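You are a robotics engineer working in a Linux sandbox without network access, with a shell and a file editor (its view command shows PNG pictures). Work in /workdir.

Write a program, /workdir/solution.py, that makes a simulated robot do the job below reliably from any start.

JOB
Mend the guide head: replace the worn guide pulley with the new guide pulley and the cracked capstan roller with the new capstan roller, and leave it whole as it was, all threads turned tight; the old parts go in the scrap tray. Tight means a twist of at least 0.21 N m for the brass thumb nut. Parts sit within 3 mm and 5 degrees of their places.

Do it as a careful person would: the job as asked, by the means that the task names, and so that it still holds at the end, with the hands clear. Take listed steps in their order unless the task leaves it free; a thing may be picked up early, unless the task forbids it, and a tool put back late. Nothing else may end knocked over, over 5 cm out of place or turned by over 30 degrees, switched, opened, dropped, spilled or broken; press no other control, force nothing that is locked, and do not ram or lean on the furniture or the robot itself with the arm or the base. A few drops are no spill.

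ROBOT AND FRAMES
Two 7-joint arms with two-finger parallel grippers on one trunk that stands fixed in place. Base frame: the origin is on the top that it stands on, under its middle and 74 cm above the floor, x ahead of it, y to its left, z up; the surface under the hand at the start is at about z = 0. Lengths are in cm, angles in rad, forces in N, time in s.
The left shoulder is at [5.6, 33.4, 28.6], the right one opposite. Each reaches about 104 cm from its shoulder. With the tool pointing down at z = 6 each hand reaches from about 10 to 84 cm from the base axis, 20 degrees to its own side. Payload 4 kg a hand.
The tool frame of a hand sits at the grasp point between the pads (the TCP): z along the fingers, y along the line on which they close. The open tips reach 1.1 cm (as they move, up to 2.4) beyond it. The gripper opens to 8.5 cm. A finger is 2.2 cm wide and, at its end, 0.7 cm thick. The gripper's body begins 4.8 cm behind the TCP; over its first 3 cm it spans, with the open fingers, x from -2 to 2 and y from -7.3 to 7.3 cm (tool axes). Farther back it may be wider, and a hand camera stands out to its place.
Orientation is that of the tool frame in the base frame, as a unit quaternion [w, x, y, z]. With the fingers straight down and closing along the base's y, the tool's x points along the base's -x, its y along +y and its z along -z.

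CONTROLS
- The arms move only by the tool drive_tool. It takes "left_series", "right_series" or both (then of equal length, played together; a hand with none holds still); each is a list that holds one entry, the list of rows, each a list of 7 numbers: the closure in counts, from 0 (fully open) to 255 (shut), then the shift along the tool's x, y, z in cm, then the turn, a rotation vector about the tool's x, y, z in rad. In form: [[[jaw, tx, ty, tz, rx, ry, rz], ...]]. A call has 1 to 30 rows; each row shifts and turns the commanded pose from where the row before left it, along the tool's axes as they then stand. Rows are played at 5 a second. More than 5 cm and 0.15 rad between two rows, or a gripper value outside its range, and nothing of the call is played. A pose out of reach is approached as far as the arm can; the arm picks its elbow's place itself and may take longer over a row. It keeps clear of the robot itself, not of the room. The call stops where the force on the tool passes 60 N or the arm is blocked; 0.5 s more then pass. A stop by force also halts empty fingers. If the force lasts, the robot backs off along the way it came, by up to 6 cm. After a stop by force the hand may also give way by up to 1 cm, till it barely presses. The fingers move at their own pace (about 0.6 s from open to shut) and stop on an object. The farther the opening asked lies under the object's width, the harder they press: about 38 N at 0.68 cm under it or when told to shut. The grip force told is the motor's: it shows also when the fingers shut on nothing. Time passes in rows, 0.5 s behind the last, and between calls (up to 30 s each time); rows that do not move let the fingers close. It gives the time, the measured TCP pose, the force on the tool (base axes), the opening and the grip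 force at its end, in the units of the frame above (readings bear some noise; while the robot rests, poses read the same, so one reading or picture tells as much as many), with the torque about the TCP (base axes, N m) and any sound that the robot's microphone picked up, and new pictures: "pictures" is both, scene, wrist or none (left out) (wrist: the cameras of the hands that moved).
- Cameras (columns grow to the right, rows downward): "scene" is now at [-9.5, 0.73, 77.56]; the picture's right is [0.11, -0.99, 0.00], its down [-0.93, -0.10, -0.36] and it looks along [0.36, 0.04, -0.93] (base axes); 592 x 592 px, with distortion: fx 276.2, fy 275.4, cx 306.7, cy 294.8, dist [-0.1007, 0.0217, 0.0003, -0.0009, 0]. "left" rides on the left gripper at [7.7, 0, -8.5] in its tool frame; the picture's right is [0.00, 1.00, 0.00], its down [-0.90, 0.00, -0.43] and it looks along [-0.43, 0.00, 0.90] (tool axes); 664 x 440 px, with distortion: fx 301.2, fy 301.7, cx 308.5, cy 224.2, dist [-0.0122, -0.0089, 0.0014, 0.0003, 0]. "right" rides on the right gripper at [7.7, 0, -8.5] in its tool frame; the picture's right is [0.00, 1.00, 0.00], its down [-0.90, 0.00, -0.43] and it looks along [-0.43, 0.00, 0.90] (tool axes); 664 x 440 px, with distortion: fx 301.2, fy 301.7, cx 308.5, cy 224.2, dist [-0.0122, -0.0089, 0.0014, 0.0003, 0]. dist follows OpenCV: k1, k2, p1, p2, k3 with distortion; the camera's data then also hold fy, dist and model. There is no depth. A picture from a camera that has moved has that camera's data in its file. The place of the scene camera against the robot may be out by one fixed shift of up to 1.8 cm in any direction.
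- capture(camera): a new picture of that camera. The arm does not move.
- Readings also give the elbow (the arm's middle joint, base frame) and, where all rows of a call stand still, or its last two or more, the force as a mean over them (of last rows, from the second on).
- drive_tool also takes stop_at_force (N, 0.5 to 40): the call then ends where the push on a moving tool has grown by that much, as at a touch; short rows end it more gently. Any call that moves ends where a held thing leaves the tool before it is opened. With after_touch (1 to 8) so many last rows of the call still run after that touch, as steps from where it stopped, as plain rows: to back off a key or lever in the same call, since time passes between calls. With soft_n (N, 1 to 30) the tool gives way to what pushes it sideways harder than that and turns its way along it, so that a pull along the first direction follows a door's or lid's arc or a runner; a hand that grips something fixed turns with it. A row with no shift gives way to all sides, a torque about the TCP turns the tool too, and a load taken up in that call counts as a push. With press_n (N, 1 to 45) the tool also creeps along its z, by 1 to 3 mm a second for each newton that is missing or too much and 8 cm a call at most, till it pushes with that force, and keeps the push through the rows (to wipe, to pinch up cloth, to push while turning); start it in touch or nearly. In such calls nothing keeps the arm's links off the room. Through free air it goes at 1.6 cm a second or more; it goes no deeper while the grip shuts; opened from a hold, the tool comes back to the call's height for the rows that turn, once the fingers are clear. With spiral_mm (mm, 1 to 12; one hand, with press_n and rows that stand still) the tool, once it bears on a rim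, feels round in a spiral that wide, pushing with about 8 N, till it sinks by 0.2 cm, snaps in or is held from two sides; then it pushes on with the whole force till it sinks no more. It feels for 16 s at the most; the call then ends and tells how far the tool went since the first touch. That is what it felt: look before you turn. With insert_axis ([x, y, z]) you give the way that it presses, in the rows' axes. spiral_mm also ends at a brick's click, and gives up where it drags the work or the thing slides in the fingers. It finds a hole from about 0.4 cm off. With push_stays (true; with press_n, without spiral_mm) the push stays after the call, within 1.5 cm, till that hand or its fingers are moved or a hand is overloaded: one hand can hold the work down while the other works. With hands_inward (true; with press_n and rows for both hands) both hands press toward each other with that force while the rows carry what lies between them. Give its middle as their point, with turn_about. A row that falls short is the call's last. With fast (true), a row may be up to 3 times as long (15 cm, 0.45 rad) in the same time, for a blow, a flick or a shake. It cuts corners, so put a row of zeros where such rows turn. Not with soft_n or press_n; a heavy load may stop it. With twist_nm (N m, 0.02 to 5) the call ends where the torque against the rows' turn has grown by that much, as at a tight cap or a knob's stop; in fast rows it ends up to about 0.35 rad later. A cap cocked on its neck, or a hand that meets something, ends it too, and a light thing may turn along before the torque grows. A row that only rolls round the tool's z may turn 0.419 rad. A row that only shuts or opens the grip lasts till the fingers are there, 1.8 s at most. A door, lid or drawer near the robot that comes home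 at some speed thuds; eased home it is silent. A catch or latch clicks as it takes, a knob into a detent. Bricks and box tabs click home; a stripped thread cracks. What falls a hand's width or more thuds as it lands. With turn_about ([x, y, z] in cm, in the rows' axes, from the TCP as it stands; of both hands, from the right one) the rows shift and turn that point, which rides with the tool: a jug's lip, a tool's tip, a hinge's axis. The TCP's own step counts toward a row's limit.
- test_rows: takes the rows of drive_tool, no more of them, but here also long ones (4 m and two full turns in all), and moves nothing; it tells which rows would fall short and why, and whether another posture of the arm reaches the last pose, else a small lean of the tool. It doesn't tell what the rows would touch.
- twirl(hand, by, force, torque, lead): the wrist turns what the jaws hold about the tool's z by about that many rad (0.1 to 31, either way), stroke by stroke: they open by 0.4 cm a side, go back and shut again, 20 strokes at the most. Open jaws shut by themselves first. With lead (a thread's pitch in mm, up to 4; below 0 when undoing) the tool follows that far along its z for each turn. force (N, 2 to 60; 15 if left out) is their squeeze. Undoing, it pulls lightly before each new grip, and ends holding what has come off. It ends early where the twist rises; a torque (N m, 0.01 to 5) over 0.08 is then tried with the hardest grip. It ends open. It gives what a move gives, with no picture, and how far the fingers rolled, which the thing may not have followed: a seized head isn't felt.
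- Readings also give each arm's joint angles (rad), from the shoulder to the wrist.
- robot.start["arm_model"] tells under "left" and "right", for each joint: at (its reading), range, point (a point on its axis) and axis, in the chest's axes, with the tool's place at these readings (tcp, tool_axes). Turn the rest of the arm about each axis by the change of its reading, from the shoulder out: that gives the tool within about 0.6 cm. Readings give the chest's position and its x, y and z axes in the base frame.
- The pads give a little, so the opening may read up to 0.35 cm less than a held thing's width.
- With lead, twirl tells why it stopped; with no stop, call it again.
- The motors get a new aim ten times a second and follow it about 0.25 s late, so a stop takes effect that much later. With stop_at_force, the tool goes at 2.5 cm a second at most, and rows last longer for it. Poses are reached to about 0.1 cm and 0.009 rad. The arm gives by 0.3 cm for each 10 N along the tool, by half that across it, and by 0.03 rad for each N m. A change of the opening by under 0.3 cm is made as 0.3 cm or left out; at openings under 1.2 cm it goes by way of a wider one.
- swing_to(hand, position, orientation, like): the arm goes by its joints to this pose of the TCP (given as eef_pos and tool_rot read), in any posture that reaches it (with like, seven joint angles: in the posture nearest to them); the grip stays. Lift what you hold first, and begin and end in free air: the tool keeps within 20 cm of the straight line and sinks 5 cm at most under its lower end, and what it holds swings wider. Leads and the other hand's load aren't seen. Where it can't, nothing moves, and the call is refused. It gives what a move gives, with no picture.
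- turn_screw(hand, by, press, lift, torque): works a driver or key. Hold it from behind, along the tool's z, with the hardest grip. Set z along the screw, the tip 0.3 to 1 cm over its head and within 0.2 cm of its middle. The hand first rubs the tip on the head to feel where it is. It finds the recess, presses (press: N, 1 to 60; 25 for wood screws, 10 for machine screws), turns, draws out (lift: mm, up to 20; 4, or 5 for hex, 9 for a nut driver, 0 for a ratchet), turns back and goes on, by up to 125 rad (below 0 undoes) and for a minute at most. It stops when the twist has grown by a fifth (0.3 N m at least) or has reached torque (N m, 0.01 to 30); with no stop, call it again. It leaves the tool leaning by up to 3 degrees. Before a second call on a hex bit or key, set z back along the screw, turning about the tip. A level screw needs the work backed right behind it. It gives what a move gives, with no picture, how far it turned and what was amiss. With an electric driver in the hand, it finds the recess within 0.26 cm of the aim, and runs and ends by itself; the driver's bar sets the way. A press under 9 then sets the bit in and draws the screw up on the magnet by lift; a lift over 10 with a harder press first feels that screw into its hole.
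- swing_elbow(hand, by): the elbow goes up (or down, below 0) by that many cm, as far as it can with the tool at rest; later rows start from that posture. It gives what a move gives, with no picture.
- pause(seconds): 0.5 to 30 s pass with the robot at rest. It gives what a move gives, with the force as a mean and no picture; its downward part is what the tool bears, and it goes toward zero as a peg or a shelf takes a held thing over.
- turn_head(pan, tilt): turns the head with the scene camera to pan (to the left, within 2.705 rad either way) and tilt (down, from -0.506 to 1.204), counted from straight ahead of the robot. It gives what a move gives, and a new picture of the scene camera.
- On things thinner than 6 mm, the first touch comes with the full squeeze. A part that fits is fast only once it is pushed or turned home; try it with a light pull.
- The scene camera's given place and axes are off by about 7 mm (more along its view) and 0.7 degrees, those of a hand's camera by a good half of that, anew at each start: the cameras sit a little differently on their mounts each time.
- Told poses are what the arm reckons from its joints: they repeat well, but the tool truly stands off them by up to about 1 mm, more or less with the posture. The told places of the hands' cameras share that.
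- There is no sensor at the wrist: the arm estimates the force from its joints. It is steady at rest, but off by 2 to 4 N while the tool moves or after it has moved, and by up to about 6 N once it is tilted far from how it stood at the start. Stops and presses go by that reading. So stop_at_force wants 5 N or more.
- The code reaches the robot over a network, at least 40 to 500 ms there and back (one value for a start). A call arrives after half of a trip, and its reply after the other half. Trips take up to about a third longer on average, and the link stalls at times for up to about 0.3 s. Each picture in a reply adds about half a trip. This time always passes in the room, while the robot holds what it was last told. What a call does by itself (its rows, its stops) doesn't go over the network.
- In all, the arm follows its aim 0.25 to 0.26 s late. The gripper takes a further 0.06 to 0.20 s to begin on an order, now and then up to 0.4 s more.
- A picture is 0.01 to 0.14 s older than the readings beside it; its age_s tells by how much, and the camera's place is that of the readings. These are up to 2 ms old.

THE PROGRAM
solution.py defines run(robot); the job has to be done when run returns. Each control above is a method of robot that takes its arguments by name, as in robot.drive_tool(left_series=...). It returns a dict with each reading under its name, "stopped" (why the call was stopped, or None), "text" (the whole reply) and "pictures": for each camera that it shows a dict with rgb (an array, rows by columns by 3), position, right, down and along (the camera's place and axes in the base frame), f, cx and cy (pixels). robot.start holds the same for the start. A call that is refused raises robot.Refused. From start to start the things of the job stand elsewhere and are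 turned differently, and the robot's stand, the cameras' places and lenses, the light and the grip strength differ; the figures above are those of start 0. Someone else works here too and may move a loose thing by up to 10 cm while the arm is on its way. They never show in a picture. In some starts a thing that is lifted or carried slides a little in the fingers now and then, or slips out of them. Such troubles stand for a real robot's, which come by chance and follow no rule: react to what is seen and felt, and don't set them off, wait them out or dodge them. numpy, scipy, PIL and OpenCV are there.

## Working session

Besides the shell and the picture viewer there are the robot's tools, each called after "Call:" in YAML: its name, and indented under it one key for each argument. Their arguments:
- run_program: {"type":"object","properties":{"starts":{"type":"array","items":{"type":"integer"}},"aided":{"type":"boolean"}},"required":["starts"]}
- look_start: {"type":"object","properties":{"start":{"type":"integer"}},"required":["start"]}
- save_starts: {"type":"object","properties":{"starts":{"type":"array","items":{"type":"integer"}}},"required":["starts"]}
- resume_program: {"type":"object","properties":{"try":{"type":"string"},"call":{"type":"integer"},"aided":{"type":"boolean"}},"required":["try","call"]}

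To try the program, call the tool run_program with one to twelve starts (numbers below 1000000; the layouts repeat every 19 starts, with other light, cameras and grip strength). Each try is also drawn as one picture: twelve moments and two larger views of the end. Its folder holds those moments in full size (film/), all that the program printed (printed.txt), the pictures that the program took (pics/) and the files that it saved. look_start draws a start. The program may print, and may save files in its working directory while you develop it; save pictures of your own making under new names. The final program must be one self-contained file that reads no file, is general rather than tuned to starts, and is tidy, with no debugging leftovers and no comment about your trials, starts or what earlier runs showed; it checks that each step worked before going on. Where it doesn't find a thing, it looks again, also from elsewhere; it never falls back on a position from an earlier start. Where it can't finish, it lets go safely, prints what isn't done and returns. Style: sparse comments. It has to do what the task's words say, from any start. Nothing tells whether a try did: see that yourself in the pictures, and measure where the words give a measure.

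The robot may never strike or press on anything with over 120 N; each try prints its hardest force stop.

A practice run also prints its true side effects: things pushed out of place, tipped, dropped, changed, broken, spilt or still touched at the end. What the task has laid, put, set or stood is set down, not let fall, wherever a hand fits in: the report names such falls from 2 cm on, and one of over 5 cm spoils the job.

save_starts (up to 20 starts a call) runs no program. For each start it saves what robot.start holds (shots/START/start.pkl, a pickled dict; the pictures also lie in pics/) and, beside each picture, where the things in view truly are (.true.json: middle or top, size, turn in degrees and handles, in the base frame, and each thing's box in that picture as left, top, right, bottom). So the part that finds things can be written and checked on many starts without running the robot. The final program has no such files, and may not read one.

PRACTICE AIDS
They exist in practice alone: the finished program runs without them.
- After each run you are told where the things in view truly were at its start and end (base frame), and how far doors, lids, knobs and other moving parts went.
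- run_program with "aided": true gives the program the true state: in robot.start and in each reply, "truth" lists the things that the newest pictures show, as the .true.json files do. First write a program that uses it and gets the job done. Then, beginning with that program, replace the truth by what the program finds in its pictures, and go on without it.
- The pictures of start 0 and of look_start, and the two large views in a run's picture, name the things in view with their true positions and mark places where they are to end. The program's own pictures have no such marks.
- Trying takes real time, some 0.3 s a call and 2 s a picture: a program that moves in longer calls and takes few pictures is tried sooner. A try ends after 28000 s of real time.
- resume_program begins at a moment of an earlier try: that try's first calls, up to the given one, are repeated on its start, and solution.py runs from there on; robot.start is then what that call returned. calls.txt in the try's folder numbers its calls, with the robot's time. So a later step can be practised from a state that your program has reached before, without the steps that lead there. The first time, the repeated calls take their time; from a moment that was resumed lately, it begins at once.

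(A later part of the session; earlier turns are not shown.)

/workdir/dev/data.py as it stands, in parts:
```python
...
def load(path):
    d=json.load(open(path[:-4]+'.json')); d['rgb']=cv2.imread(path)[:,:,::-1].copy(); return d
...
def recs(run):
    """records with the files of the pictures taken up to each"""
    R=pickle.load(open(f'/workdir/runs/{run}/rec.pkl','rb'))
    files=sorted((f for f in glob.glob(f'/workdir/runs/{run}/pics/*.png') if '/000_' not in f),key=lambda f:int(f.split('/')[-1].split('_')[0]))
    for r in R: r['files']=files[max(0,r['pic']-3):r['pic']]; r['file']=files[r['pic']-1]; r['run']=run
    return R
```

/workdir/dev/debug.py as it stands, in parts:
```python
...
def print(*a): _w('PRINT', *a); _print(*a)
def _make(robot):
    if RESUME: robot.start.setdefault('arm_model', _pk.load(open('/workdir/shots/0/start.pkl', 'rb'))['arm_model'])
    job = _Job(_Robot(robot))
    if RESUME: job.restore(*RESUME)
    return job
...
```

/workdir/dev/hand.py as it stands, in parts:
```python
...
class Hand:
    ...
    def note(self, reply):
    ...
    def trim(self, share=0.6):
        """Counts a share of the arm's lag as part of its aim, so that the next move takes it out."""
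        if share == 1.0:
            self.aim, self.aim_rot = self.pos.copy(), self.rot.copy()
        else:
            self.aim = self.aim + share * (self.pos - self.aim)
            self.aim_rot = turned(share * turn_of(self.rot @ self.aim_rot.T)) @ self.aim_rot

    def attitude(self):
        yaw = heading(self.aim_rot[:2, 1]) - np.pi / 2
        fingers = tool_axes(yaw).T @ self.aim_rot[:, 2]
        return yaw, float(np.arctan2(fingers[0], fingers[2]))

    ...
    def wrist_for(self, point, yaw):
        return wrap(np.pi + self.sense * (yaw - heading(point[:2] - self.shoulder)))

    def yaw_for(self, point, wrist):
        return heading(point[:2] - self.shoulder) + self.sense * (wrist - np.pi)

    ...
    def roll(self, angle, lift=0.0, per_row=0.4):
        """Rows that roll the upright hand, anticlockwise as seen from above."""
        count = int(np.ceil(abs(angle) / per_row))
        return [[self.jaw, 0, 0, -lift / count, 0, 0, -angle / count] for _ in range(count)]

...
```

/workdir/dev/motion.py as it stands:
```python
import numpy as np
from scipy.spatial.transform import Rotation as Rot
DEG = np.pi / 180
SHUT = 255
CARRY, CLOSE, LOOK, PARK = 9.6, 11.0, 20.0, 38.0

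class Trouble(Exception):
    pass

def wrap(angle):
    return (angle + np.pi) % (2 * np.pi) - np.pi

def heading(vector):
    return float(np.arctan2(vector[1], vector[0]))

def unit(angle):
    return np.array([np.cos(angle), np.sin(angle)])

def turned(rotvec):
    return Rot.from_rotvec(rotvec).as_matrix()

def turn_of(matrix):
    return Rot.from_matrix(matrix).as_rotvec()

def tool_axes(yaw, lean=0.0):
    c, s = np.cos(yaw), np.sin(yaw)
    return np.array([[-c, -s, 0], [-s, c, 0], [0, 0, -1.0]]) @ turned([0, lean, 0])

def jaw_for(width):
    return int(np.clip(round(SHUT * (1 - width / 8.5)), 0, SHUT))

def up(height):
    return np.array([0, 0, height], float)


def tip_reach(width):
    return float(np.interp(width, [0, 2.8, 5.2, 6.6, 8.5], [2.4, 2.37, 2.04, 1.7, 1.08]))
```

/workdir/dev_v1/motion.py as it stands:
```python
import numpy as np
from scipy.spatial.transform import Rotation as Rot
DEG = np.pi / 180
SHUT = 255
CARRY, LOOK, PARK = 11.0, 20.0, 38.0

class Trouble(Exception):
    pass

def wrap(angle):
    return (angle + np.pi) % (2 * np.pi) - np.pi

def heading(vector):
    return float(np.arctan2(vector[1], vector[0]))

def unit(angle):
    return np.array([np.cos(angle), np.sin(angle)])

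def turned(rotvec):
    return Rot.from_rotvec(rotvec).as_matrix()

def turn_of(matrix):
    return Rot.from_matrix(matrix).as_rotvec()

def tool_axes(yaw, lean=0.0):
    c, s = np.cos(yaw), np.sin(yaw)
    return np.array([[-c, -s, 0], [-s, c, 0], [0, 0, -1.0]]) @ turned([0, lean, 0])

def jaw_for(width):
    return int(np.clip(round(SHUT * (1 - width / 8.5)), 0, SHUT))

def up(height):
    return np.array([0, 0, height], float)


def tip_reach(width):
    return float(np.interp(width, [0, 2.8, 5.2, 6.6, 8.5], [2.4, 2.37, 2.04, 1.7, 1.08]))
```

```bash
cd /workdir; cat dev/debug.py dev/stress.py dev/data.py dev/build.py dev/sub.py; ls runs | tail -30
```

```text
# ---- development hooks
import pickle as _pk, traceback as _tb, time as _time, copy as _copy, os as _os
np.set_printoptions(precision=2, suppress=True, linewidth=220)
_F = open('log.txt', 'w'); _REC = []; _STATES = {}
RESUME = None
_TRUE = {'new guide pulley': 'guide pulley', 'sound guide pulley': 'guide pulley', 'new capstan roller': 'capstan roller'}
def _w(*a):
    _F.write(' '.join(f'{x:.2f}' if isinstance(x, (float, np.floating)) else str(x) for x in a) + '\n'); _F.flush()
class _Robot:
    def __init__(s, r): s.r = r; s.start = r.start; s.Refused = r.Refused; s.n = 0; s.t = 0; s.truth = r.start.get('truth') or []; s.pics = []
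    def __getattr__(s, name):
        def call(**kw):
            s.n += 1
            out = getattr(s.r, name)(**kw)
            s.t = out.get('t', s.t); s.truth = out.get('truth') or s.truth
            for cam, p in (out.get('pictures') or {}).items(): s.pics.append((s.n, cam))
            extra = [l for l in out['text'].split('\n') if l and not l.startswith(('t:', 'left', 'right', 'chest', 'head'))]
            if name == 'drive_tool' and extra and not (len(extra) == 1 and 'changed by as much' in extra[0]): _w('   #', s.n, s.t, ' | '.join(extra)[:260])
            return out
        return call
_PK = ('mounted', 'seat', 'pos', 'axes', 'fallen'); _HK = ('fix', 'hold', 'span', 'jaw', 'aim', 'aim_rot', 'pos', 'rot', 'width', 'force', 'moment', 'wrist', 'shoulder', 'sense')
class _Job(Job):
    done = -1
    def log(s, *a):
        if a[0] == 'STEP': s.done += 1
        if a[0] in ('STEP', 'RECOVER'): s.save()
        _w(f'[{s.robot.n} {s.robot.t:.0f}s]', *a)
    def save(s):
        _STATES[s.robot.n] = _copy.deepcopy(dict(done=s.done, parts=[{k: v for k, v in vars(p).items() if k != 'shape'} for p in s.parts], hands=[{k: getattr(h, k) for k in _HK} for h in s.hands],
            held=[s.parts.index(h.held) if h.held else None for h in s.hands], hand=s.hands.index(s.hand), worker=s.hands.index(s.worker),
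            job={k: v for k, v in vars(s).items() if k in ('plate', 'tray', 'scene_fix', 'clutter')}))
        _pk.dump((_STATES, s.table), open('states.pkl', 'wb'))
    def restore(s, folder, n):
        states, s.table = _pk.load(open(f'/workdir/runs/{folder}/states.pkl', 'rb')); st = states[n]
        for p, d in zip(s.parts, st['parts']): vars(p).update(d)
        for h, d, held in zip(s.hands, st['hands'], st['held']): vars(h).update(d); h.held = None if held is None else s.parts[held]
        s.hand, s.worker = s.hands[st['hand']], s.hands[st['worker']]; vars(s).update(st['job']); s.robot.n = n; s.first = st['done']; s.done = s.first - 1
    first = 0
    def steps(s): return Job.steps(s)[s.first:]
    def true(s, part, origin, axes=np.eye(3)):
        c = [t for t in s.robot.truth if t['name'] == _TRUE.get(part.name, part.name) and 'centre' in t]
        if not c: return ''
        mid = middle_of(part.shape, origin, axes)
        t = min(c, key=lambda t: np.linalg.norm(np.array(t['centre']) - mid))
        return f"err {mid - t['centre']} tilt {t['tilt']} yaw {t['yaw']}"
    def rec(s, what, part, **kw):
        h = s.hand
        _REC.append(_copy.deepcopy(dict(what=what, name=part and part.name, n=s.robot.n, pic=len(s.robot.pics), side=h.side, pos=h.pos, rot=h.rot, fix=h.fix, width=h.width, hold=h.hold, plate=s.plate, tray=s.tray, truth=s.robot.truth, **kw)))
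        _pk.dump(_REC, open('rec.pkl', 'wb'))
    def spot(s, view, part, centre, reach):
        ok = Job.spot(s, view, part, centre, reach)
        s.log('spot', part.name, ok, 'from z', s.hand.pos[2], *([part.pos, 'q', _Q[-1], s.true(part, part.pos)] if ok else [centre])); s.rec('spot', part, centre=centre, reach=reach, ok=ok, found=part.pos, axes=part.axes); return ok
    def study(s, part, point, reach):
        k = len(_Q); t = _time.time(); taken = [middle_of(o.shape, *s.pose_of(o)) for o in s.others(part)]; ok = Job.study(s, part, point, reach)
        s.log('study', part.name, point, reach, ok, 'q', max(_Q[k:], default=0), *([middle_of(part.shape, part.pos, part.axes), part.axes[:, 2], 'fallen', part.fallen, s.true(part, part.pos, part.axes)] if ok else [s.true(part, point)]))
        s.rec('study', part, centre=point, reach=reach, ok=ok, found=part.pos, axes=part.axes, taken=taken); return ok
    def inspect(s):
        before = s.hand.hold; ok = Job.inspect(s); h = s.hand; o, a = h.hold
        s.log('inspect', ok, o, 'was', before[0], 'tilt', a[:2, 2] / DEG, 'q', _Q[-1], 'w', h.width, s.true(h.held, h.pos + h.rot @ o, h.rot @ a)); s.rec('inspect', h.held, before=before); return ok
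    def measure_plate(s, part):
        b = s.plate.copy(); Job.measure_plate(s, part); s.log('plate', s.plate[:2], s.plate[2] / DEG, 'seat moved', (s.seat_of(part) - placed(b, part.seat))[:2])
    def survey(s):
        Job.survey(s); s.log('survey', s.plate, s.tray, s.worker.fix[:3], s.worker.fix[3:] / DEG, 'worn', s.seat_of(s.worn), s.pulley.pos, s.capstan.pos)
    def choose_grip(s, part):
        r = Job.choose_grip(s, part); s.log('grip', r.hand.side, 'turn', r.turn / DEG, 'lean', r.lean / DEG, 'open', r.opening, 'room', r.room, 'cost', r.cost); return r
    def set_down(s, spot, yaw, lean):
        s.log('set_down', spot, yaw / DEG, 'lean', lean / DEG, s.clutter); Job.set_down(s, spot, yaw, lean)
    def check_seated(s, part):
        ok = Job.check_seated(s, part); s.log('check', part.name, ok, 'q', _Q[-1], s.true(part, s.seat_of(part))); s.rec('check', part); return ok
    def recover(s):
        s.log('RECOVER'); Job.recover(s)
_Q = [0]
_fit = fit_outline
def fit_outline(*a, **k):
    r = _fit(*a, **k); _Q.append(r[2]); return r
_print = print
def print(*a): _w('PRINT', *a); _print(*a)
def _make(robot):
    if RESUME: robot.start.setdefault('arm_model', _pk.load(open('/workdir/shots/0/start.pkl', 'rb'))['arm_model'])
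    job = _Job(_Robot(robot))
    if RESUME: job.restore(*RESUME)
    return job
def run(robot):
    job = _make(robot)
    if RESUME: Job.recover(job)
    job.run()
def run(robot):
    job = _make(robot); Job.recover(job)
    rng = np.random.default_rng(SEED)
    for k, name in enumerate(WHICH):
        part = job.nuts[int(name[3])] if name.startswith('nut') else getattr(job, name)
        try:
            def get(part):
                job.take(part)
                if not job.can_work(): job.put_aside(); job.take(part)
            job.persist(get, part, tries=5)
        except Trouble:
            print('FAILED', name); job.recover(); continue
        hand = job.hand
        try:
            spot = np.append(job.plate[:2] + rng.uniform(-1, 1, 2) * SPREAD + CENTRE, 10.5 + 3 * (name == 'bar'))
            lean = rng.uniform(*LEAN) * DEG * (0.3 if name == 'bar' else 1)
            hand.travel(spot, job.plate[2] + rng.uniform(-0.7, 0.7), lean)
            if name == 'bar': hand.shift(hand.aim, hand.aim_rot @ turned([rng.uniform(-0.6, 0.6), 0, 0]))
            hand.held = None; hand.set_jaws(jaw_for(part.shape.width + 2.5))
            part.pos, part.fallen = np.append(hand.pos[:2], 0), True
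            hand.shift(hand.aim, tool_axes(hand.attitude()[0])); job.robot.pause(seconds=3)
        except Trouble as t:
            print('TEST', t); job.recover()
        job.log('RECOVER', 'DROPPED', k, name, hand.pos, lean / DEG)
    job.persist(job.take, part, tries=5)
    job.withdraw()
import sys; sys.path.insert(0,'/workdir/dev')
import pickle,glob,json,cv2,numpy as np
np.set_printoptions(precision=3, suppress=True, linewidth=200)
def load(path):
    d=json.load(open(path[:-4]+'.json')); d['rgb']=cv2.imread(path)[:,:,::-1].copy(); return d
def run15(s):
    d=f'/workdir/runs/015_start{s}'
    log=pickle.load(open(d+'/log.pkl','rb'))
    files=sorted(f for f in glob.glob(d+'/pics/*.png') if '/000_' not in f)
    return [(e,f) for e,f in zip(log,files)]
S15=[20,23,25,28,33,37,32,26]
def thing(T,name): return [t for t in T if t['name']==name and 'centre' in t]
def overlay(v,o,A,outline,tone,half=45,scale=4,centre=None,reach=3):
    import vision
    _,local,across,edges,strong=vision.trace_edges(v,o,A,outline,tone,reach)
    px=v.project(o+local@A.T); c=np.round(px.mean(0) if centre is None else centre).astype(int)
    M=np.array([[scale,0,-(c[0]-half)*scale],[0,scale,-(c[1]-half)*scale]],float)
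    im=cv2.warpAffine(np.clip(v.rgb*170,0,255).astype(np.uint8),M,(2*half*scale,2*half*scale),flags=cv2.INTER_CUBIC)[:,:,::-1].copy()
    for p,e,s in zip(px,edges,strong):
        cv2.circle(im,tuple(np.round(M@[*p,1]).astype(int)),1,(0,255,0),-1)
        if s: cv2.circle(im,tuple(np.round(M@[*e,1]).astype(int)),1,(255,0,255),-1)
    return im
def sheet(T,cols,path='/tmp/m.png'):
    T=list(T)
    while len(T)%cols: T.append(np.zeros_like(T[0]))
    cv2.imwrite(path,np.vstack([np.hstack(T[i:i+cols]) for i in range(0,len(T),cols)]))
def recs(run):
    """records with the files of the pictures taken up to each"""
    R=pickle.load(open(f'/workdir/runs/{run}/rec.pkl','rb'))
    files=sorted((f for f in glob.glob(f'/workdir/runs/{run}/pics/*.png') if '/000_' not in f),key=lambda f:int(f.split('/')[-1].split('_')[0]))
    for r in R: r['files']=files[max(0,r['pic']-3):r['pic']]; r['file']=files[r['pic']-1]; r['run']=run
    return R
import re,sys
names=['motion','vision','hand','job']
body=[]
for n in names:
    lines=[l for l in open(f'/workdir/dev/{n}.py').read().split('\n') if not re.match(r'(import|from) ',l)]
    body.append('\n'.join(lines).strip())
head='''import itertools
from collections import namedtuple

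import cv2
import numpy as np
from scipy import ndimage
from scipy.optimize import least_squares
from scipy.spatial.transform import Rotation as Rot

'''
text=head+'\n\n\n'.join(body)+'\n'
if 'debug' in sys.argv: text+='\n\n'+open('/workdir/dev/debug.py').read()
for extra in sys.argv[1:]:
    if extra.endswith('.py'): text+='\n\n'+open(extra).read()
open('/workdir/solution.py','w').write(text)
compile(text,'solution.py','exec')
def sub(f,a,b):
    f='/workdir/dev/'+f
    s=open(f).read(); assert s.count(a)==1,(f,a,s.count(a)); open(f,'w').write(s.replace(a,b))
010_start0
011_start0
012_start0
013_start0
014_start20
014_start23
014_start25
014_start28
014_start33
014_start37
015_start20
015_start23
015_start25
015_start26
015_start28
015_start32
015_start33
015_start37
016_start20
016_start23
017_start20
017_start23
018_start20
018_start23
019_start20
020_start20
021_start21
021_start22
021_start24
022_start22
```

```bash
cd /workdir; cat > /tmp/a.py <<'E'
from data import *
R=recs('022_start22')
for r in R:
    if r['what']=='study':
        print(r['n'],r['name'],r['ok'],r['centre'],r['axes'][:,2],[{k:v for k,v in t.items() if k not in('box','name')} for t in r['truth'] if t['name']=='brass thumb nut'])
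E
dev/py /tmp/a.py | cut -c1-520 | head -30; ls runs/022_start22; nproc
```

```text
177 brass thumb nut True [ 39.87  -12.744   0.   ] [ 0.01  -0.022 -1.   ] [{'centre': [17.0, 14.9, 0.8], 'size': [2.8, 2.8, 1.5], 'yaw': -4.0, 'tilt': 0, 'foot_top_z': [0.0, 1.5]}, {'centre': [40.2, -13.6, 0.8], 'size': [2.8, 2.8, 1.5], 'yaw': -82.0, 'tilt': 180, 'foot_top_z': [0.0, 1.5]}]
199 brass thumb nut True [ 48.894 -15.269   0.   ] [ 0.73   0.043 -0.682] [{'centre': [17.0, 14.9, 0.8], 'size': [2.8, 2.8, 1.5], 'yaw': -4.0, 'tilt': 0, 'foot_top_z': [0.0, 1.5]}, {'centre': [48.9, -15.6, 1.4], 'size': [2.8, 2.8, 1.5], 'yaw': 179.0, 'tilt': 90, 'foot_top_z': [-0.2, 3.0]}]
214 brass thumb nut True [28.431 16.013  0.   ] [ 0.957 -0.079 -0.278] [{'centre': [17.0, 14.9, 0.8], 'size': [2.8, 2.8, 1.5], 'yaw': -4.0, 'tilt': 0, 'foot_top_z': [0.0, 1.5]}, {'centre': [48.8, -14.8, 1.3], 'size': [2.8, 2.8, 1.5], 'yaw': -177.0, 'tilt': 90, 'foot_top_z': [-0.4, 3.0]}]
229 brass thumb nut False [27.924 15.181  3.906] [ 0.957 -0.079 -0.278] [{'centre': [17.0, 14.9, 0.8], 'size': [2.8, 2.8, 1.5], 'yaw': -4.0, 'tilt': 0, 'foot_top_z': [0.0, 1.5]}, {'centre': [48.8, -14.8, 1.3], 'size': [2.8, 2.8, 1.5], 'yaw': -177.0, 'tilt': 90, 'foot_top_z': [-0.4, 3.0]}]
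241 brass thumb nut True [ 48.905 -14.599   0.   ] [ 0.776  0.211 -0.595] [{'centre': [17.0, 14.9, 0.8], 'size': [2.8, 2.8, 1.5], 'yaw': -4.0, 'tilt': 0, 'foot_top_z': [0.0, 1.5]}, {'centre': [48.8, -14.8, 1.3], 'size': [2.8, 2.8, 1.5], 'yaw': -177.0, 'tilt': 90, 'foot_top_z': [-0.4, 3.0]}]
256 brass thumb nut False [ 48.587 -13.594   0.   ] [ 0.776  0.211 -0.595] [{'centre': [17.0, 14.9, 0.8], 'size': [2.8, 2.8, 1.5], 'yaw': -4.0, 'tilt': 0, 'foot_top_z': [0.0, 1.5]}, {'centre': [48.6, -13.9, 1.3], 'size': [2.8, 2.8, 1.5], 'yaw': -165.0, 'tilt': 90, 'foot_top_z': [-0.4, 3.0]}]
262 brass thumb nut False [ 47.495 -14.202   2.018] [ 0.776  0.211 -0.595] [{'centre': [17.0, 14.9, 0.8], 'size': [2.8, 2.8, 1.5], 'yaw': -4.0, 'tilt': 0, 'foot_top_z': [0.0, 1.5]}, {'centre': [48.6, -13.9, 1.3], 'size': [2.8, 2.8, 1.5], 'yaw': -165.0, 'tilt': 90, 'foot_top_z': [-0.4, 3.0]}]
272 brass thumb nut False [31.676 13.907  0.   ] [ 0.776  0.211 -0.595] [{'centre': [17.0, 14.9, 0.8], 'size': [2.8, 2.8, 1.5], 'yaw': -4.0, 'tilt': 0, 'foot_top_z': [0.0, 1.5]}, {'centre': [48.6, -13.9, 1.3], 'size': [2.8, 2.8, 1.5], 'yaw': -165.0, 'tilt': 90, 'foot_top_z': [-0.4, 3.0]}]
278 brass thumb nut False [49.408 22.999  0.   ] [ 0.776  0.211 -0.595] [{'centre': [17.0, 14.9, 0.8], 'size': [2.8, 2.8, 1.5], 'yaw': -4.0, 'tilt': 0, 'foot_top_z': [0.0, 1.5]}, {'centre': [48.6, -13.9, 1.3], 'size': [2.8, 2.8, 1.5], 'yaw': -165.0, 'tilt': 90, 'foot_top_z': [-0.4, 3.0]}]
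286 brass thumb nut False [28.996 16.531  0.   ] [ 0.776  0.211 -0.595] [{'centre': [17.0, 14.9, 0.8], 'size': [2.8, 2.8, 1.5], 'yaw': -4.0, 'tilt': 0, 'foot_top_z': [0.0, 1.5]}, {'centre': [48.6, -13.9, 1.3], 'size': [2.8, 2.8, 1.5], 'yaw': -165.0, 'tilt': 90, 'foot_top_z': [-0.4, 3.0]}]
296 brass thumb nut False [33.613 68.137  0.   ] [ 0.776  0.211 -0.595] [{'centre': [17.0, 14.9, 0.8], 'size': [2.8, 2.8, 1.5], 'yaw': -4.0, 'tilt': 0, 'foot_top_z': [0.0, 1.5]}, {'centre': [48.6, -13.9, 1.3], 'size': [2.8, 2.8, 1.5], 'yaw': -165.0, 'tilt': 90, 'foot_top_z': [-0.4, 3.0]}]
306 brass thumb nut False [19.737 -2.076  0.   ] [ 0.776  0.211 -0.595] [{'centre': [17.0, 14.9, 0.8], 'size': [2.8, 2.8, 1.5], 'yaw': -4.0, 'tilt': 0, 'foot_top_z': [0.0, 1.5]}, {'centre': [48.6, -13.9, 1.3], 'size': [2.8, 2.8, 1.5], 'yaw': -165.0, 'tilt': 90, 'foot_top_z': [-0.4, 3.0]}]
312 brass thumb nut False [50.173 28.19   0.   ] [ 0.776  0.211 -0.595] [{'centre': [17.0, 14.9, 0.8], 'size': [2.8, 2.8, 1.5], 'yaw': -4.0, 'tilt': 0, 'foot_top_z': [0.0, 1.5]}, {'centre': [48.6, -13.9, 1.3], 'size': [2.8, 2.8, 1.5], 'yaw': -165.0, 'tilt': 90, 'foot_top_z': [-0.4, 3.0]}]
320 brass thumb nut True [46.187 24.225  0.   ] [-0.846  0.137 -0.515] [{'centre': [17.0, 14.9, 0.8], 'size': [2.8, 2.8, 1.5], 'yaw': -4.0, 'tilt': 0, 'foot_top_z': [0.0, 1.5]}, {'centre': [48.6, -13.9, 1.3], 'size': [2.8, 2.8, 1.5], 'yaw': -165.0, 'tilt': 90, 'foot_top_z': [-0.4, 3.0]}]
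335 brass thumb nut False [47.947 22.575  1.973] [-0.846  0.137 -0.515] [{'centre': [17.0, 14.9, 0.8], 'size': [2.8, 2.8, 1.5], 'yaw': -4.0, 'tilt': 0, 'foot_top_z': [0.0, 1.5]}, {'centre': [48.6, -13.9, 1.3], 'size': [2.8, 2.8, 1.5], 'yaw': -165.0, 'tilt': 90, 'foot_top_z': [-0.4, 3.0]}]
346 brass thumb nut False [29.06  16.785  0.   ] [-0.846  0.137 -0.515] [{'centre': [17.0, 14.9, 0.8], 'size': [2.8, 2.8, 1.5], 'yaw': -4.0, 'tilt': 0, 'foot_top_z': [0.0, 1.5]}, {'centre': [48.6, -13.9, 1.3], 'size': [2.8, 2.8, 1.5], 'yaw': -165.0, 'tilt': 90, 'foot_top_z': [-0.4, 3.0]}]
352 brass thumb nut False [32.025 17.086  0.   ] [-0.846  0.137 -0.515] [{'centre': [17.0, 14.9, 0.8], 'size': [2.8, 2.8, 1.5], 'yaw': -4.0, 'tilt': 0, 'foot_top_z': [0.0, 1.5]}, {'centre': [48.6, -13.9, 1.3], 'size': [2.8, 2.8, 1.5], 'yaw': -165.0, 'tilt': 90, 'foot_top_z': [-0.4, 3.0]}]
360 brass thumb nut False [31.713 13.832  0.   ] [-0.846  0.137 -0.515] [{'centre': [17.0, 14.9, 0.8], 'size': [2.8, 2.8, 1.5], 'yaw': -4.0, 'tilt': 0, 'foot_top_z': [0.0, 1.5]}, {'centre': [48.6, -13.9, 1.3], 'size': [2.8, 2.8, 1.5], 'yaw': -165.0, 'tilt': 90, 'foot_top_z': [-0.4, 3.0]}]
370 brass thumb nut False [33.593 68.124  0.   ] [-0.846  0.137 -0.515] [{'centre': [17.0, 14.9, 0.8], 'size': [2.8, 2.8, 1.5], 'yaw': -4.0, 'tilt': 0, 'foot_top_z': [0.0, 1.5]}, {'centre': [48.6, -13.9, 1.3], 'size': [2.8, 2.8, 1.5], 'yaw': -165.0, 'tilt': 90, 'foot_top_z': [-0.4, 3.0]}]
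378 brass thumb nut True [ 48.274 -12.906   0.   ] [-0.454 -0.813 -0.365] [{'centre': [17.0, 14.9, 0.8], 'size': [2.8, 2.8, 1.5], 'yaw': -4.0, 'tilt': 0, 'foot_top_z': [0.0, 1.5]}, {'centre': [48.6, -13.9, 1.3], 'size': [2.8, 2.8, 1.5], 'yaw': -165.0, 'tilt': 90, 'foot_top_z': [-0.4, 3.0]}]
393 brass thumb nut True [ 48.305 -13.064   0.   ] [-0.494 -0.539 -0.682] [{'centre': [17.0, 14.9, 0.8], 'size': [2.8, 2.8, 1.5], 'yaw': -4.0, 'tilt': 0, 'foot_top_z': [0.0, 1.5]}, {'centre': [48.4, -13.4, 1.3], 'size': [2.8, 2.8, 1.5], 'yaw': -120.0, 'tilt': 90, 'foot_top_z': [-0.4, 3.0]}]
408 brass thumb nut True [ 48.222 -12.969   0.   ] [-0.365 -0.325 -0.873] [{'centre': [17.0, 14.9, 0.8], 'size': [2.8, 2.8, 1.5], 'yaw': -4.0, 'tilt': 0, 'foot_top_z': [0.0, 1.5]}, {'centre': [48.3, -13.2, 1.4], 'size': [2.8, 2.8, 1.5], 'yaw': -133.0, 'tilt': 90, 'foot_top_z': [-0.2, 3.0]}]
423 brass thumb nut True [ 48.041 -12.506   0.   ] [-0.282 -0.264 -0.922] [{'centre': [17.0, 14.9, 0.8], 'size': [2.8, 2.8, 1.5], 'yaw': -4.0, 'tilt': 0, 'foot_top_z': [0.0, 1.5]}, {'centre': [48.2, -12.8, 1.4], 'size': [2.8, 2.8, 1.5], 'yaw': -139.0, 'tilt': 90, 'foot_top_z': [-0.1, 2.9]}]
438 brass thumb nut True [ 47.695 -12.326   0.   ] [-0.323 -0.213 -0.922] [{'centre': [17.0, 14.9, 0.8], 'size': [2.8, 2.8, 1.5], 'yaw': -4.0, 'tilt': 0, 'foot_top_z': [0.0, 1.5]}, {'centre': [47.8, -12.6, 1.4], 'size': [2.8, 2.8, 1.5], 'yaw': -137.0, 'tilt': 90, 'foot_top_z': [-0.2, 3.0]}]
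463 brass thumb nut True [ 47.253 -12.056   0.   ] [-0.101 -0.092 -0.991] [{'centre': [17.0, 14.9, 0.8], 'size': [2.8, 2.8, 1.5], 'yaw': -4.0, 'tilt': 0, 'foot_top_z': [0.0, 1.5]}, {'centre': [47.3, -12.3, 1.4], 'size': [2.8, 2.8, 1.5], 'yaw': -147.0, 'tilt': 90, 'foot_top_z': [-0.4, 3.2]}]
478 brass thumb nut False [ 47.483 -12.398   1.677] [-0.101 -0.092 -0.991] [{'centre': [17.0, 14.9, 0.8], 'size': [2.8, 2.8, 1.5], 'yaw': -4.0, 'tilt': 0, 'foot_top_z': [0.0, 1.5]}, {'centre': [47.8, -10.7, 1.3], 'size': [2.8, 2.8, 1.5], 'yaw': -38.0, 'tilt': 90, 'foot_top_z': [-0.4, 3.0]}]
484 brass thumb nut True [56.836  1.553  0.   ] [-0.779 -0.627  0.019] [{'centre': [17.0, 14.9, 0.8], 'size': [2.8, 2.8, 1.5], 'yaw': -4.0, 'tilt': 0, 'foot_top_z': [0.0, 1.5]}, {'centre': [47.8, -10.7, 1.3], 'size': [2.8, 2.8, 1.5], 'yaw': -38.0, 'tilt': 90, 'foot_top_z': [-0.4, 3.0]}]
499 brass thumb nut True [ 47.688 -10.655   0.   ] [-0.587 -0.805 -0.088] [{'centre': [17.0, 14.9, 0.8], 'size': [2.8, 2.8, 1.5], 'yaw': -4.0, 'tilt': 0, 'foot_top_z': [0.0, 1.5]}, {'centre': [47.8, -10.7, 1.3], 'size': [2.8, 2.8, 1.5], 'yaw': -38.0, 'tilt': 90, 'foot_top_z': [-0.4, 3.0]}]
521 brass thumb nut True [ 41.408 -12.127   0.   ] [ 0. -0.  1.] [{'centre': [17.0, 14.9, 0.8], 'size': [2.8, 2.8, 1.5], 'yaw': -4.0, 'tilt': 0, 'foot_top_z': [0.0, 1.5]}, {'centre': [41.6, -12.6, 0.8], 'size': [2.8, 2.8, 1.5], 'yaw': 15.0, 'tilt': 0, 'foot_top_z': [0.0, 1.5]}]
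542 brass thumb nut False [36.31 -8.19  0.  ] [0. 0. 1.] [{'centre': [17.0, 14.9, 0.8], 'size': [2.8, 2.8, 1.5], 'yaw': -4.0, 'tilt': 0, 'foot_top_z': [0.0, 1.5]}, {'centre': [36.1, 6.9, 1.3], 'size': [2.8, 2.8, 1.5], 'yaw': -13.0, 'tilt': 152, 'foot_top_z': [-0.1, 2.8]}]
calls.txt
film
film.png
log.txt
pics
printed.txt
rec.pkl
solution.py
states.pkl
2
```

```bash
cd /workdir; grep -v -E "undo|spin" runs/022_start22/log.txt | tail -42 | cut -c1-250; tail -25 runs/022_start22/calls.txt | cut -c1-250
```

```text
[500 1072s] grip right turn 0.00 lean 60.00 open 4.70 room 1.20 cost 2.67
[507 1091s] set_down [ 41.05 -11.97   0.  ] 300.10 lean -35.00 []
[521 1120s] study brass thumb nut [ 41.41 -12.13   0.  ] 3 True q 0.93 [ 41.54 -12.48   0.75] [ 0. -0.  1.] fallen False err [-0.06  0.12 -0.05] tilt 0 yaw 15.0
[522 1120s] grip right turn 0.00 lean 0.00 open 4.70 room 2.58 cost 0.00
[524 1128s] spot brass thumb nut True from z 9.59 [ 41.56 -12.48   0.  ] q 1.00 err [-0.04  0.12 -0.05] tilt 0 yaw 15.0
[526 1129s] spot brass thumb nut True from z 4.88 [ 41.56 -12.5    0.  ] q 1.00 err [-0.04  0.1  -0.05] tilt 0 yaw 15.0
[528 1132s] spot brass thumb nut True from z 2.64 [ 41.57 -12.48   0.  ] q 1.00 err [-0.03  0.12 -0.05] tilt 0 yaw 15.0
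   # 532 1138.90 heard: thud
[534 1145s] RECOVER DROPPED 3 nut0 [36.34 -8.18 10.56] 43.63
[542 1155s] study brass thumb nut [36.31 -8.19  0.  ] 6 False q 0.48 err [  0.21 -15.09  -0.55] tilt 152 yaw -13.0
[548 1169s] study brass thumb nut [68.32 -7.29  0.  ] 3 False q 0.55 err [ 32.22 -14.19  -0.55] tilt 152 yaw -13.0
PRINT get brass thumb nut: the arm fell short
[550 1181s] RECOVER
PRINT get brass thumb nut: the arm fell short
[553 1184s] RECOVER
PRINT get brass thumb nut: the arm fell short
[556 1186s] RECOVER
PRINT get brass thumb nut: the arm fell short
[559 1190s] RECOVER
PRINT get brass thumb nut: the arm fell short
PRINT FAILED nut0
[562 1192s] RECOVER
PRINT get brass thumb nut: the arm fell short
[565 1196s] RECOVER
PRINT get brass thumb nut: the arm fell short
[568 1198s] RECOVER
PRINT get brass thumb nut: the arm fell short
[571 1202s] RECOVER
PRINT get brass thumb nut: the arm fell short
[574 1205s] RECOVER
PRINT get brass thumb nut: the arm fell short
PRINT FAILED nut0
[577 1208s] RECOVER
PRINT take brass thumb nut: the arm fell short
[580 1211s] RECOVER
PRINT take brass thumb nut: the arm fell short
[583 1214s] RECOVER
PRINT take brass thumb nut: the arm fell short
[586 1217s] RECOVER
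PRINT take brass thumb nut: the arm fell short
[589 1220s] RECOVER
PRINT take brass thumb nut: the arm fell short
568 1198.5 s drive_tool
569 1199.5 s drive_tool
570 1200.5 s drive_tool
571 1201.5 s drive_tool
572 1202.5 s drive_tool
573 1203.4 s drive_tool
574 1204.8 s drive_tool
575 1205.7 s drive_tool
576 1206.7 s drive_tool
577 1207.7 s drive_tool
578 1208.6 s drive_tool
579 1209.6 s drive_tool
580 1210.8 s drive_tool
581 1211.7 s drive_tool
582 1212.8 s drive_tool
583 1213.7 s drive_tool
584 1214.7 s drive_tool
585 1215.7 s drive_tool
586 1216.7 s drive_tool
587 1217.6 s drive_tool
588 1218.6 s drive_tool
589 1219.7 s drive_tool
590 1220.7 s drive_tool
591 1221.7 s drive_tool
592 1222.6 s drive_tool
```

View /workdir/start0/pics/000_scene.png

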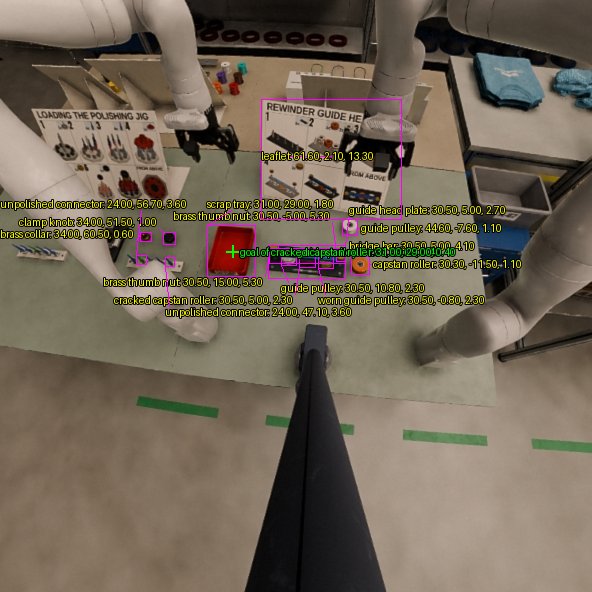

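```bash
cd /workdir; cat > /tmp/a.py <<'E'
from data import *
from motion import *
S,table=pickle.load(open('runs/022_start22/states.pkl','rb'))
for n in (550,553,556,589):
    st=S[n]; print(n,st['hand'],st['job']['plate'])
    for h in st['hands']: print('  ',h['pos'],h['aim'],h['wrist'],np.linalg.norm(h['pos'][:2]-h['shoulder']),h['rot'][:,2])
corner,cell,room=table
im=np.clip(room[1]*12,0,255).astype(np.uint8); im2=np.clip(room[0]*12,0,255).astype(np.uint8)
im=np.hstack([im[::-1,::-1],im2[::-1,::-1]]); cv2.imwrite('/tmp/m.png',cv2.resize(im,None,fx=2,fy=2)); print(corner,cell,room.shape)
E
dev/py /tmp/a.py; sed -n 546,556p runs/022_start22/calls.txt
```

```text
550 0 [30.553 15.032  4.714]
   [ 30.92 -49.29  37.9 ] [ 30.92 -49.29  37.9 ] -3.06 29.7887176629005 [ 0.004 -0.002 -1.   ]
   [29.09 60.54 37.99] [29.12  60.578 38.   ] -1.433 35.95168563502969 [ 0.003 -0.003 -1.   ]
553 0 [30.553 15.032  4.714]
   [ 30.84 -49.26  37.8 ] [ 30.84 -49.26  37.8 ] -3.061 29.70533958735365 [ 0.003 -0.01  -1.   ]
   [29.09 60.54 37.99] [29.12  60.578 38.   ] -1.433 35.95168563502969 [ 0.003 -0.003 -1.   ]
556 0 [30.553 15.032  4.714]
   [ 30.83 -49.31  37.67] [ 30.83 -49.31  37.67] -3.067 29.724377201213148 [ 0.005 -0.012 -1.   ]
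   [29.09 60.54 37.99] [29.12  60.578 38.   ] -1.433 35.95168563502969 [ 0.003 -0.003 -1.   ]
589 0 [30.553 15.032  4.714]
   [ 30.5  -48.4   37.94] [ 30.5  -48.4   37.94] -3.061 28.954971939202427 [ 0.006 -0.042 -0.999]
   [29.09 60.54 37.99] [29.12  60.578 38.   ] -1.433 35.95168563502969 [ 0.003 -0.003 -1.   ]
[-24.486 -39.953] 0.5 (2, 221, 221)
546 1167.3 s capture
547 1168.6 s drive_tool
548 1168.9 s capture
549 1179.0 s drive_tool
550 1180.6 s drive_tool
551 1181.6 s drive_tool
552 1182.5 s drive_tool
553 1183.5 s drive_tool
554 1184.5 s drive_tool
555 1185.5 s drive_tool
556 1186.4 s drive_tool
```

View /tmp/m.png

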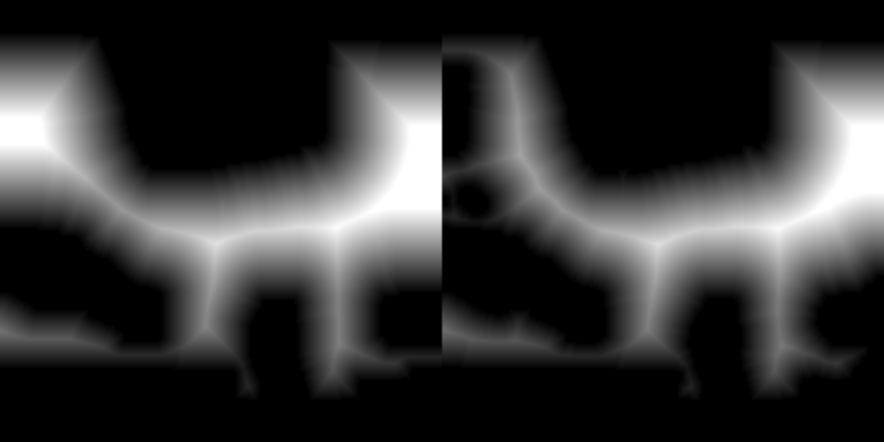

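```bash
cd /workdir; cat > /tmp/ex.py <<'E'
RESUME=('022_start22', 550)
def run(robot):
    job=_make(robot); h=job.hand
    def show(tag):
        print(tag,h.pos,'q',np.array(h.reply['right_joint angles']),'elbow',h.reply['right_elbow'],'yaw',h.attitude()[0]/DEG,'model',h.wrist_for(h.pos,h.attitude()[0]))
    h.note(robot.start); show('start')
    try:
        r=robot.swing_elbow(hand='right',by=30); print(r['text'][-300:]); h.note(r); h.trim(1.0); show('elbow')
    except robot.Refused as e: print('refused',e)
    spot = np.append(h.shoulder + 36 * unit(np.sign(h.shoulder[1]) * 50 * DEG), PARK)
    q=Rot.from_matrix(tool_axes(h.yaw_for(spot,0))).as_quat()
    try:
        r=robot.swing_to(hand='right',position=list(map(float,spot)),orientation=list(map(float,np.roll(q,1))),like=[0.8,0.2,0,1.5,0,1.4,0]); print(r['text'][-300:]); h.note(r); h.trim(1.0); show('swing')
    except robot.Refused as e: print('refused',e)
E
python3 dev/build.py debug /tmp/ex.py; cat > /tmp/a.py <<'E'
import pickle
s=pickle.load(open('/workdir/shots/0/start.pkl','rb'))
print(s['arm_model']['right']); print(s['arm_model']['left'])
E
dev/py /tmp/a.py
```

```text
{'at': [0.45745, 0.22637, -0.28239, 1.5509, 0.06353, 1.3734, 2.39616], 'range': [[-3.05433, 3.05433], [-2.19911, 2.19911], [-3.05433, 3.05433], [0.03491, 2.53073], [-3.05433, 3.05433], [-2.04204, 2.04204], [-3.05433, 3.05433]], 'point': [[6.0, -33.0, -12.83], [6.24, -33.48, 0.0], [10.75, -31.97, 20.51], [14.56, -29.41, 41.05], [29.15, -15.07, 37.0], [36.77, -8.01, 34.92], [36.76, -8.0, 18.18]], 'axis': [[0.0, 0.0, 1.0], [-0.4417, 0.8972, 0.0], [-0.2013, -0.0991, -0.9745], [-0.6678, 0.7417, 0.0625], [-0.7205, -0.6652, 0.1961], [-0.6783, 0.7348, 0.0002], [0.0001, -0.0001, 1.0]], 'slides': [False, False, False, False, False, False, False],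 'tcp': [36.76, -8.0, 3.97], 'tool_axes': [[-1.0, -0.0001, 0.0001], [-0.0001, 1.0, 0.0001], [-0.0001, 0.0001, -1.0]]}
{'at': [-0.821, 0.61366, -1.39644, 1.72177, 0.62151, 1.34582, 2.44573], 'range': [[-3.05433, 3.05433], [-2.19911, 2.19911], [-3.05433, 3.05433], [0.03491, 2.53073], [-3.05433, 3.05433], [-2.04204, 2.04204], [-3.05433, 3.05433]], 'point': [[6.0, 33.0, -12.83], [5.61, 33.37, 0.0], [13.4, 42.67, 17.2], [21.38, 51.08, 34.76], [36.73, 37.62, 30.5], [44.65, 30.99, 28.16], [44.66, 30.97, 11.41]], 'axis': [[0.0, 0.0, -1.0], [-0.7318, 0.6815, 0.0], [0.3925, 0.4214, 0.8175], [0.4218, 0.7074, -0.5672], [0.749, -0.6244, -0.2217], [0.6404, 0.768, 0.0007], [0.0015, -0.0003, -1.0]], 'slides': [False, False, False, False, False, False, False], 'tcp': [44.69, 30.97, -2.79], 'tool_axes': [[-1.0, -0.0008, -0.0015], [-0.0008, 1.0, -0.0003], [0.0015, -0.0003, -1.0]]}
```

Call:
resume_program:
  try: "022_start22"
  call: 550
  aided: true

```text
start 22: the program ran to its end; ended at 1182 s after 2 calls; force stops 0; side effects: none; picture: runs/023_start22/film.png
truly, at the start (base frame, cm): guide pulley middle [30.5, 20.8, 2.3], turned -90.0 degrees; capstan roller middle [18.2, -4.0, 1.1], turned -36.0 degrees; guide pulley middle [18.1, -12.5, 1.1], turned -146.0 degrees; bridge bar middle [30.5, 15.0, 4.1], turned -90.0 degrees; brass thumb nut middle [30.5, 25.0, 5.3], turned -90.0 degrees; brass thumb nut middle [30.5, 5.0, 5.3], turned -90.0 degrees; worn guide pulley middle [30.5, 9.2, 2.3], turned -90.0 degrees; cracked capstan roller middle [30.5, 15.0, 2.3], turned -90.0 degrees; scrap tray top [31.0, 39.0, 0.4], turned -90.0 degrees; leaflet middle [55.7, 12.3, 13.3], turned -78.0 degrees; clamp knob middle [34.0, 61.5, 1.0], turned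 0.0 degrees; guide head plate middle [30.5, 15.0, 2.7], turned -90.0 degrees; unpolished connector middle [24.0, 57.1, 3.6], turned -90.0 degrees; unpolished connector middle [24.0, 60.3, 3.6], turned -90.0 degrees; unpolished connector middle [24.0, 63.5, 3.6], turned -90.0 degrees; unpolished connector middle [24.0, 66.7, 3.6], turned -90.0 degrees
truly, at the end (base frame, cm): guide pulley middle [31.0, 20.9, 2.3], turned -90.0 degrees; capstan roller middle [18.2, -4.0, 1.1], turned -36.0 degrees; guide pulley middle [18.1, -12.5, 1.1], turned -146.0 degrees; bridge bar middle [32.0, -12.0, 0.5], turned -60.0 degrees; brass thumb nut middle [17.0, 14.9, 0.8], turned -4.0 degrees; brass thumb nut middle [36.1, 6.9, 1.3], turned -13.0 degrees; worn guide pulley middle [28.3, 36.9, 1.5], turned -90.0 degrees; cracked capstan roller middle [31.0, 15.1, 2.3], turned -110.0 degrees; scrap tray top [31.0, 39.0, 0.4], turned -90.0 degrees; unpolished connector middle [24.0, 60.3, 3.6], turned -90.0 degrees; unpolished connector middle [24.0, 63.5, 3.6], turned -90.0 degrees; unpolished connector middle [24.0, 57.1, 3.6], turned -90.0 degrees; unpolished connector middle [24.0, 66.7, 3.6], turned -90.0 degrees; unpolished connector middle [24.0, 69.9, 3.6], turned -90.0 degrees; clamp knob middle [34.0, 61.5, 1.0], turned 0.0 degrees; brass collar middle [34.0, 70.5, 0.6], turned 0.0 degrees
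start [ 30.91 -49.3   37.9 ] q [ 0.39  0.89  2.34  1.69  2.46 -2.05 -3.06] elbow [37.09, -21.9, 54.69] yaw 80.91689692371521 model -1.1502629199456997
right_joint angles: [0.394, 0.892, 2.34, 1.689, 2.456, -2.049, -3.06]
right_elbow: [37.12, -21.8, 54.62]
right hand out of reach, approached as far as the arm can: row 1
chest position: [-0.02, 0.0, 28.59]
chest axes: [[1.0, 0.0, 0.0], [0.0, 1.0, 0.0], [0.0, 0.0, 1.0]]
head pan, tilt: [0.002, 1.201]
elbow [ 30.93 -49.28  37.9 ] q [ 0.39  0.89  2.34  1.69  2.46 -2.05 -3.06] elbow [37.12, -21.8, 54.62] yaw 80.91727244763254 model -1.151185631045415
refused it found no way there; nothing moved
```

```bash
cd /workdir; cat runs/022_start22/pics/$(ls runs/022_start22/pics | grep json | grep -v true | tail -1) | head -c 700; echo; cat > /tmp/a.py <<'E'
from data import *
from motion import *
R=recs('022_start22')
for r in R[-32:]:
    rot=r['rot']; yaw=heading(rot[:2,1])-np.pi/2; sh=np.array([6,-33.0])
    print(r['n'],r['what'],r['side'],r['pos'],round(yaw/DEG))
S,table=pickle.load(open('runs/022_start22/states.pkl','rb'))
for n,st in S.items():
    h=st['hands'][0]; rot=h['rot']; yaw=heading(rot[:2,1])-np.pi/2
    print(n,h['pos'],h['wrist'],round(wrap(np.pi+h['sense']*(yaw-heading(h['pos'][:2]-h['shoulder']))),2))
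E
dev/py /tmp/a.py
```

```text
{"position": [33.38, 21.21, 24.49], "right": [0.9924, -0.1233, 0.0001], "down": [-0.1115, -0.8972, 0.4274], "along": [-0.0526, -0.4241, -0.9041], "f": 301.2, "cx": 308.5, "cy": 224.2, "fy": 301.7, "dist": [-0.0122, -0.0089, 0.0014, 0.0003, 0], "model": "radial", "age_s": 0.023}
214 study right [22.38 15.61 16.01] -177
229 study right [22.03 15.69 16.09] -185
241 study right [32.65 12.59 15.96] 2
256 study right [34.14  6.34 16.  ] -165
262 study right [34.21  5.12 16.  ] -165
272 study right [27.7  18.47 16.06] -229
278 study right [32.05 16.29 15.97] -229
286 study right [25.07 21.09 15.94] -229
296 study right [27.94 29.24 16.03] -109
306 study right [21.91 -0.41 16.  ] -109
312 study right [32.01 15.67 15.97] -110
320 study right [32.11 15.47 15.97] -109
335 study right [32.13 16.23 15.94] -189
346 study right [26.71 22.32 16.02] -237
352 study right [28.7  22.07 16.  ] -237
360 study right [28.37 18.84 16.  ] -237
370 study right [27.76 29.26 15.94] -109
378 study right [33.77  8.19 15.96] -110
393 study right [33.57  8.25 15.94] -119
408 study right [33.51  7.85 15.98] -132
423 study right [34.08  6.47 16.04] -138
438 study right [34.18  6.03 15.94] -137
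463 study right [34.08  5.72 15.99] -147
478 study right [33.66  8.31 15.99] -105
484 study right [32.63 13.47 16.02] -105
499 study right [34.16  6.54 16.06] -141
521 study right [33.62  7.96 15.9 ] -60
524 spot right [ 41.58 -12.53   9.59] -90
526 spot right [ 41.59 -12.5    4.88] -90
528 spot right [ 41.63 -12.51   2.64] -90
542 study right [ 35.54 -14.17  15.99] -97
548 study right [32.44 13.56 15.99] -97
169 [38.79  0.2  10.5 ] 0.984 1.41
204 [ 47.59 -14.91   2.84] -1.215 -0.35
219 [27.02 15.62  5.26] -2.25 -1.24
246 [ 47.45 -14.26   2.8 ] 0.555 -0.16
325 [45.96 22.8   2.26] -1.733 -1.11
383 [ 48.04 -14.13   2.38] 1.602 0.64
398 [ 47.77 -13.84   2.74] 0.546 0.4
413 [ 47.27 -13.56   3.14] -0.017 0.28
428 [ 47.07 -13.28   3.27] -0.349 0.31
453 [ 46.96 -12.5    3.56] -0.993 0.12
468 [ 46.74 -14.68   2.22] 0.019 0.89
489 [57.15 -1.6   2.23] -0.73 0.13
534 [36.34 -8.18 10.56] -1.393 0.77
550 [ 30.92 -49.29  37.9 ] -3.06 -1.15
553 [ 30.84 -49.26  37.8 ] -3.061 -1.16
556 [ 30.83 -49.31  37.67] -3.067 -1.17
559 [ 30.81 -49.11  37.87] -3.067 -1.17
562 [ 30.75 -49.14  37.8 ] -3.068 -1.17
565 [ 30.71 -48.82  38.  ] -3.065 -1.17
568 [ 30.7  -48.91  37.8 ] -3.067 -1.18
571 [ 30.62 -48.95  37.67] -3.06 -1.18
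574 [ 30.65 -48.71  37.92] -3.056 -1.18
577 [ 30.65 -48.72  37.81] -3.061 -1.19
580 [ 30.56 -48.5   37.94] -3.056 -1.19
583 [ 30.49 -48.58  37.78] -3.06 -1.19
586 [ 30.53 -48.6   37.7 ] -3.063 -1.2
589 [ 30.5  -48.4   37.94] -3.061 -1.2
```

```bash
cd /workdir; cat > /tmp/ex.py <<'E'
RESUME=('022_start22', 550)
def run(robot):
    job=_make(robot); h=job.hand
    def show(tag):
        print(tag,h.pos,'q',np.array(h.reply['right_joint angles']),'elbow',h.reply['right_elbow'],'yaw',h.attitude()[0]/DEG,'model',h.wrist_for(h.pos,h.attitude()[0]))
    h.note(robot.start); show('start')
    for az,r,z,w in [(-32,30,38,-2),(-32,45,38,-2),(-32,45,38,0),(-32,45,38,2),(0,45,38,0),(0,45,38,-2),(0,45,38,2),(-50,45,50,0),(-32,60,38,0),(0,60,38,0),(20,50,45,0),(-50,36,30,0)]:
        spot = np.append(h.shoulder + r * unit(az * DEG), z)
        q=Rot.from_matrix(tool_axes(h.yaw_for(spot,w))).as_quat()
        t=_time.time()
        try:
            r_=robot.swing_to(hand='right',position=list(map(float,spot)),orientation=list(map(float,np.roll(q,1))),like=[az*DEG,0.3,0,1.4,0,1.4,w]); print(r_['text'][-200:]); h.note(r_); h.trim(1.0); show(f'swing {az,r,z,w}')
            if abs(h.reply['right_joint angles'][2])<1.2: break
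        except robot.Refused as e: print('refused',az,r,z,w,e,_time.time()-t)
E
python3 dev/build.py debug /tmp/ex.py
```

```text
(no output)
```

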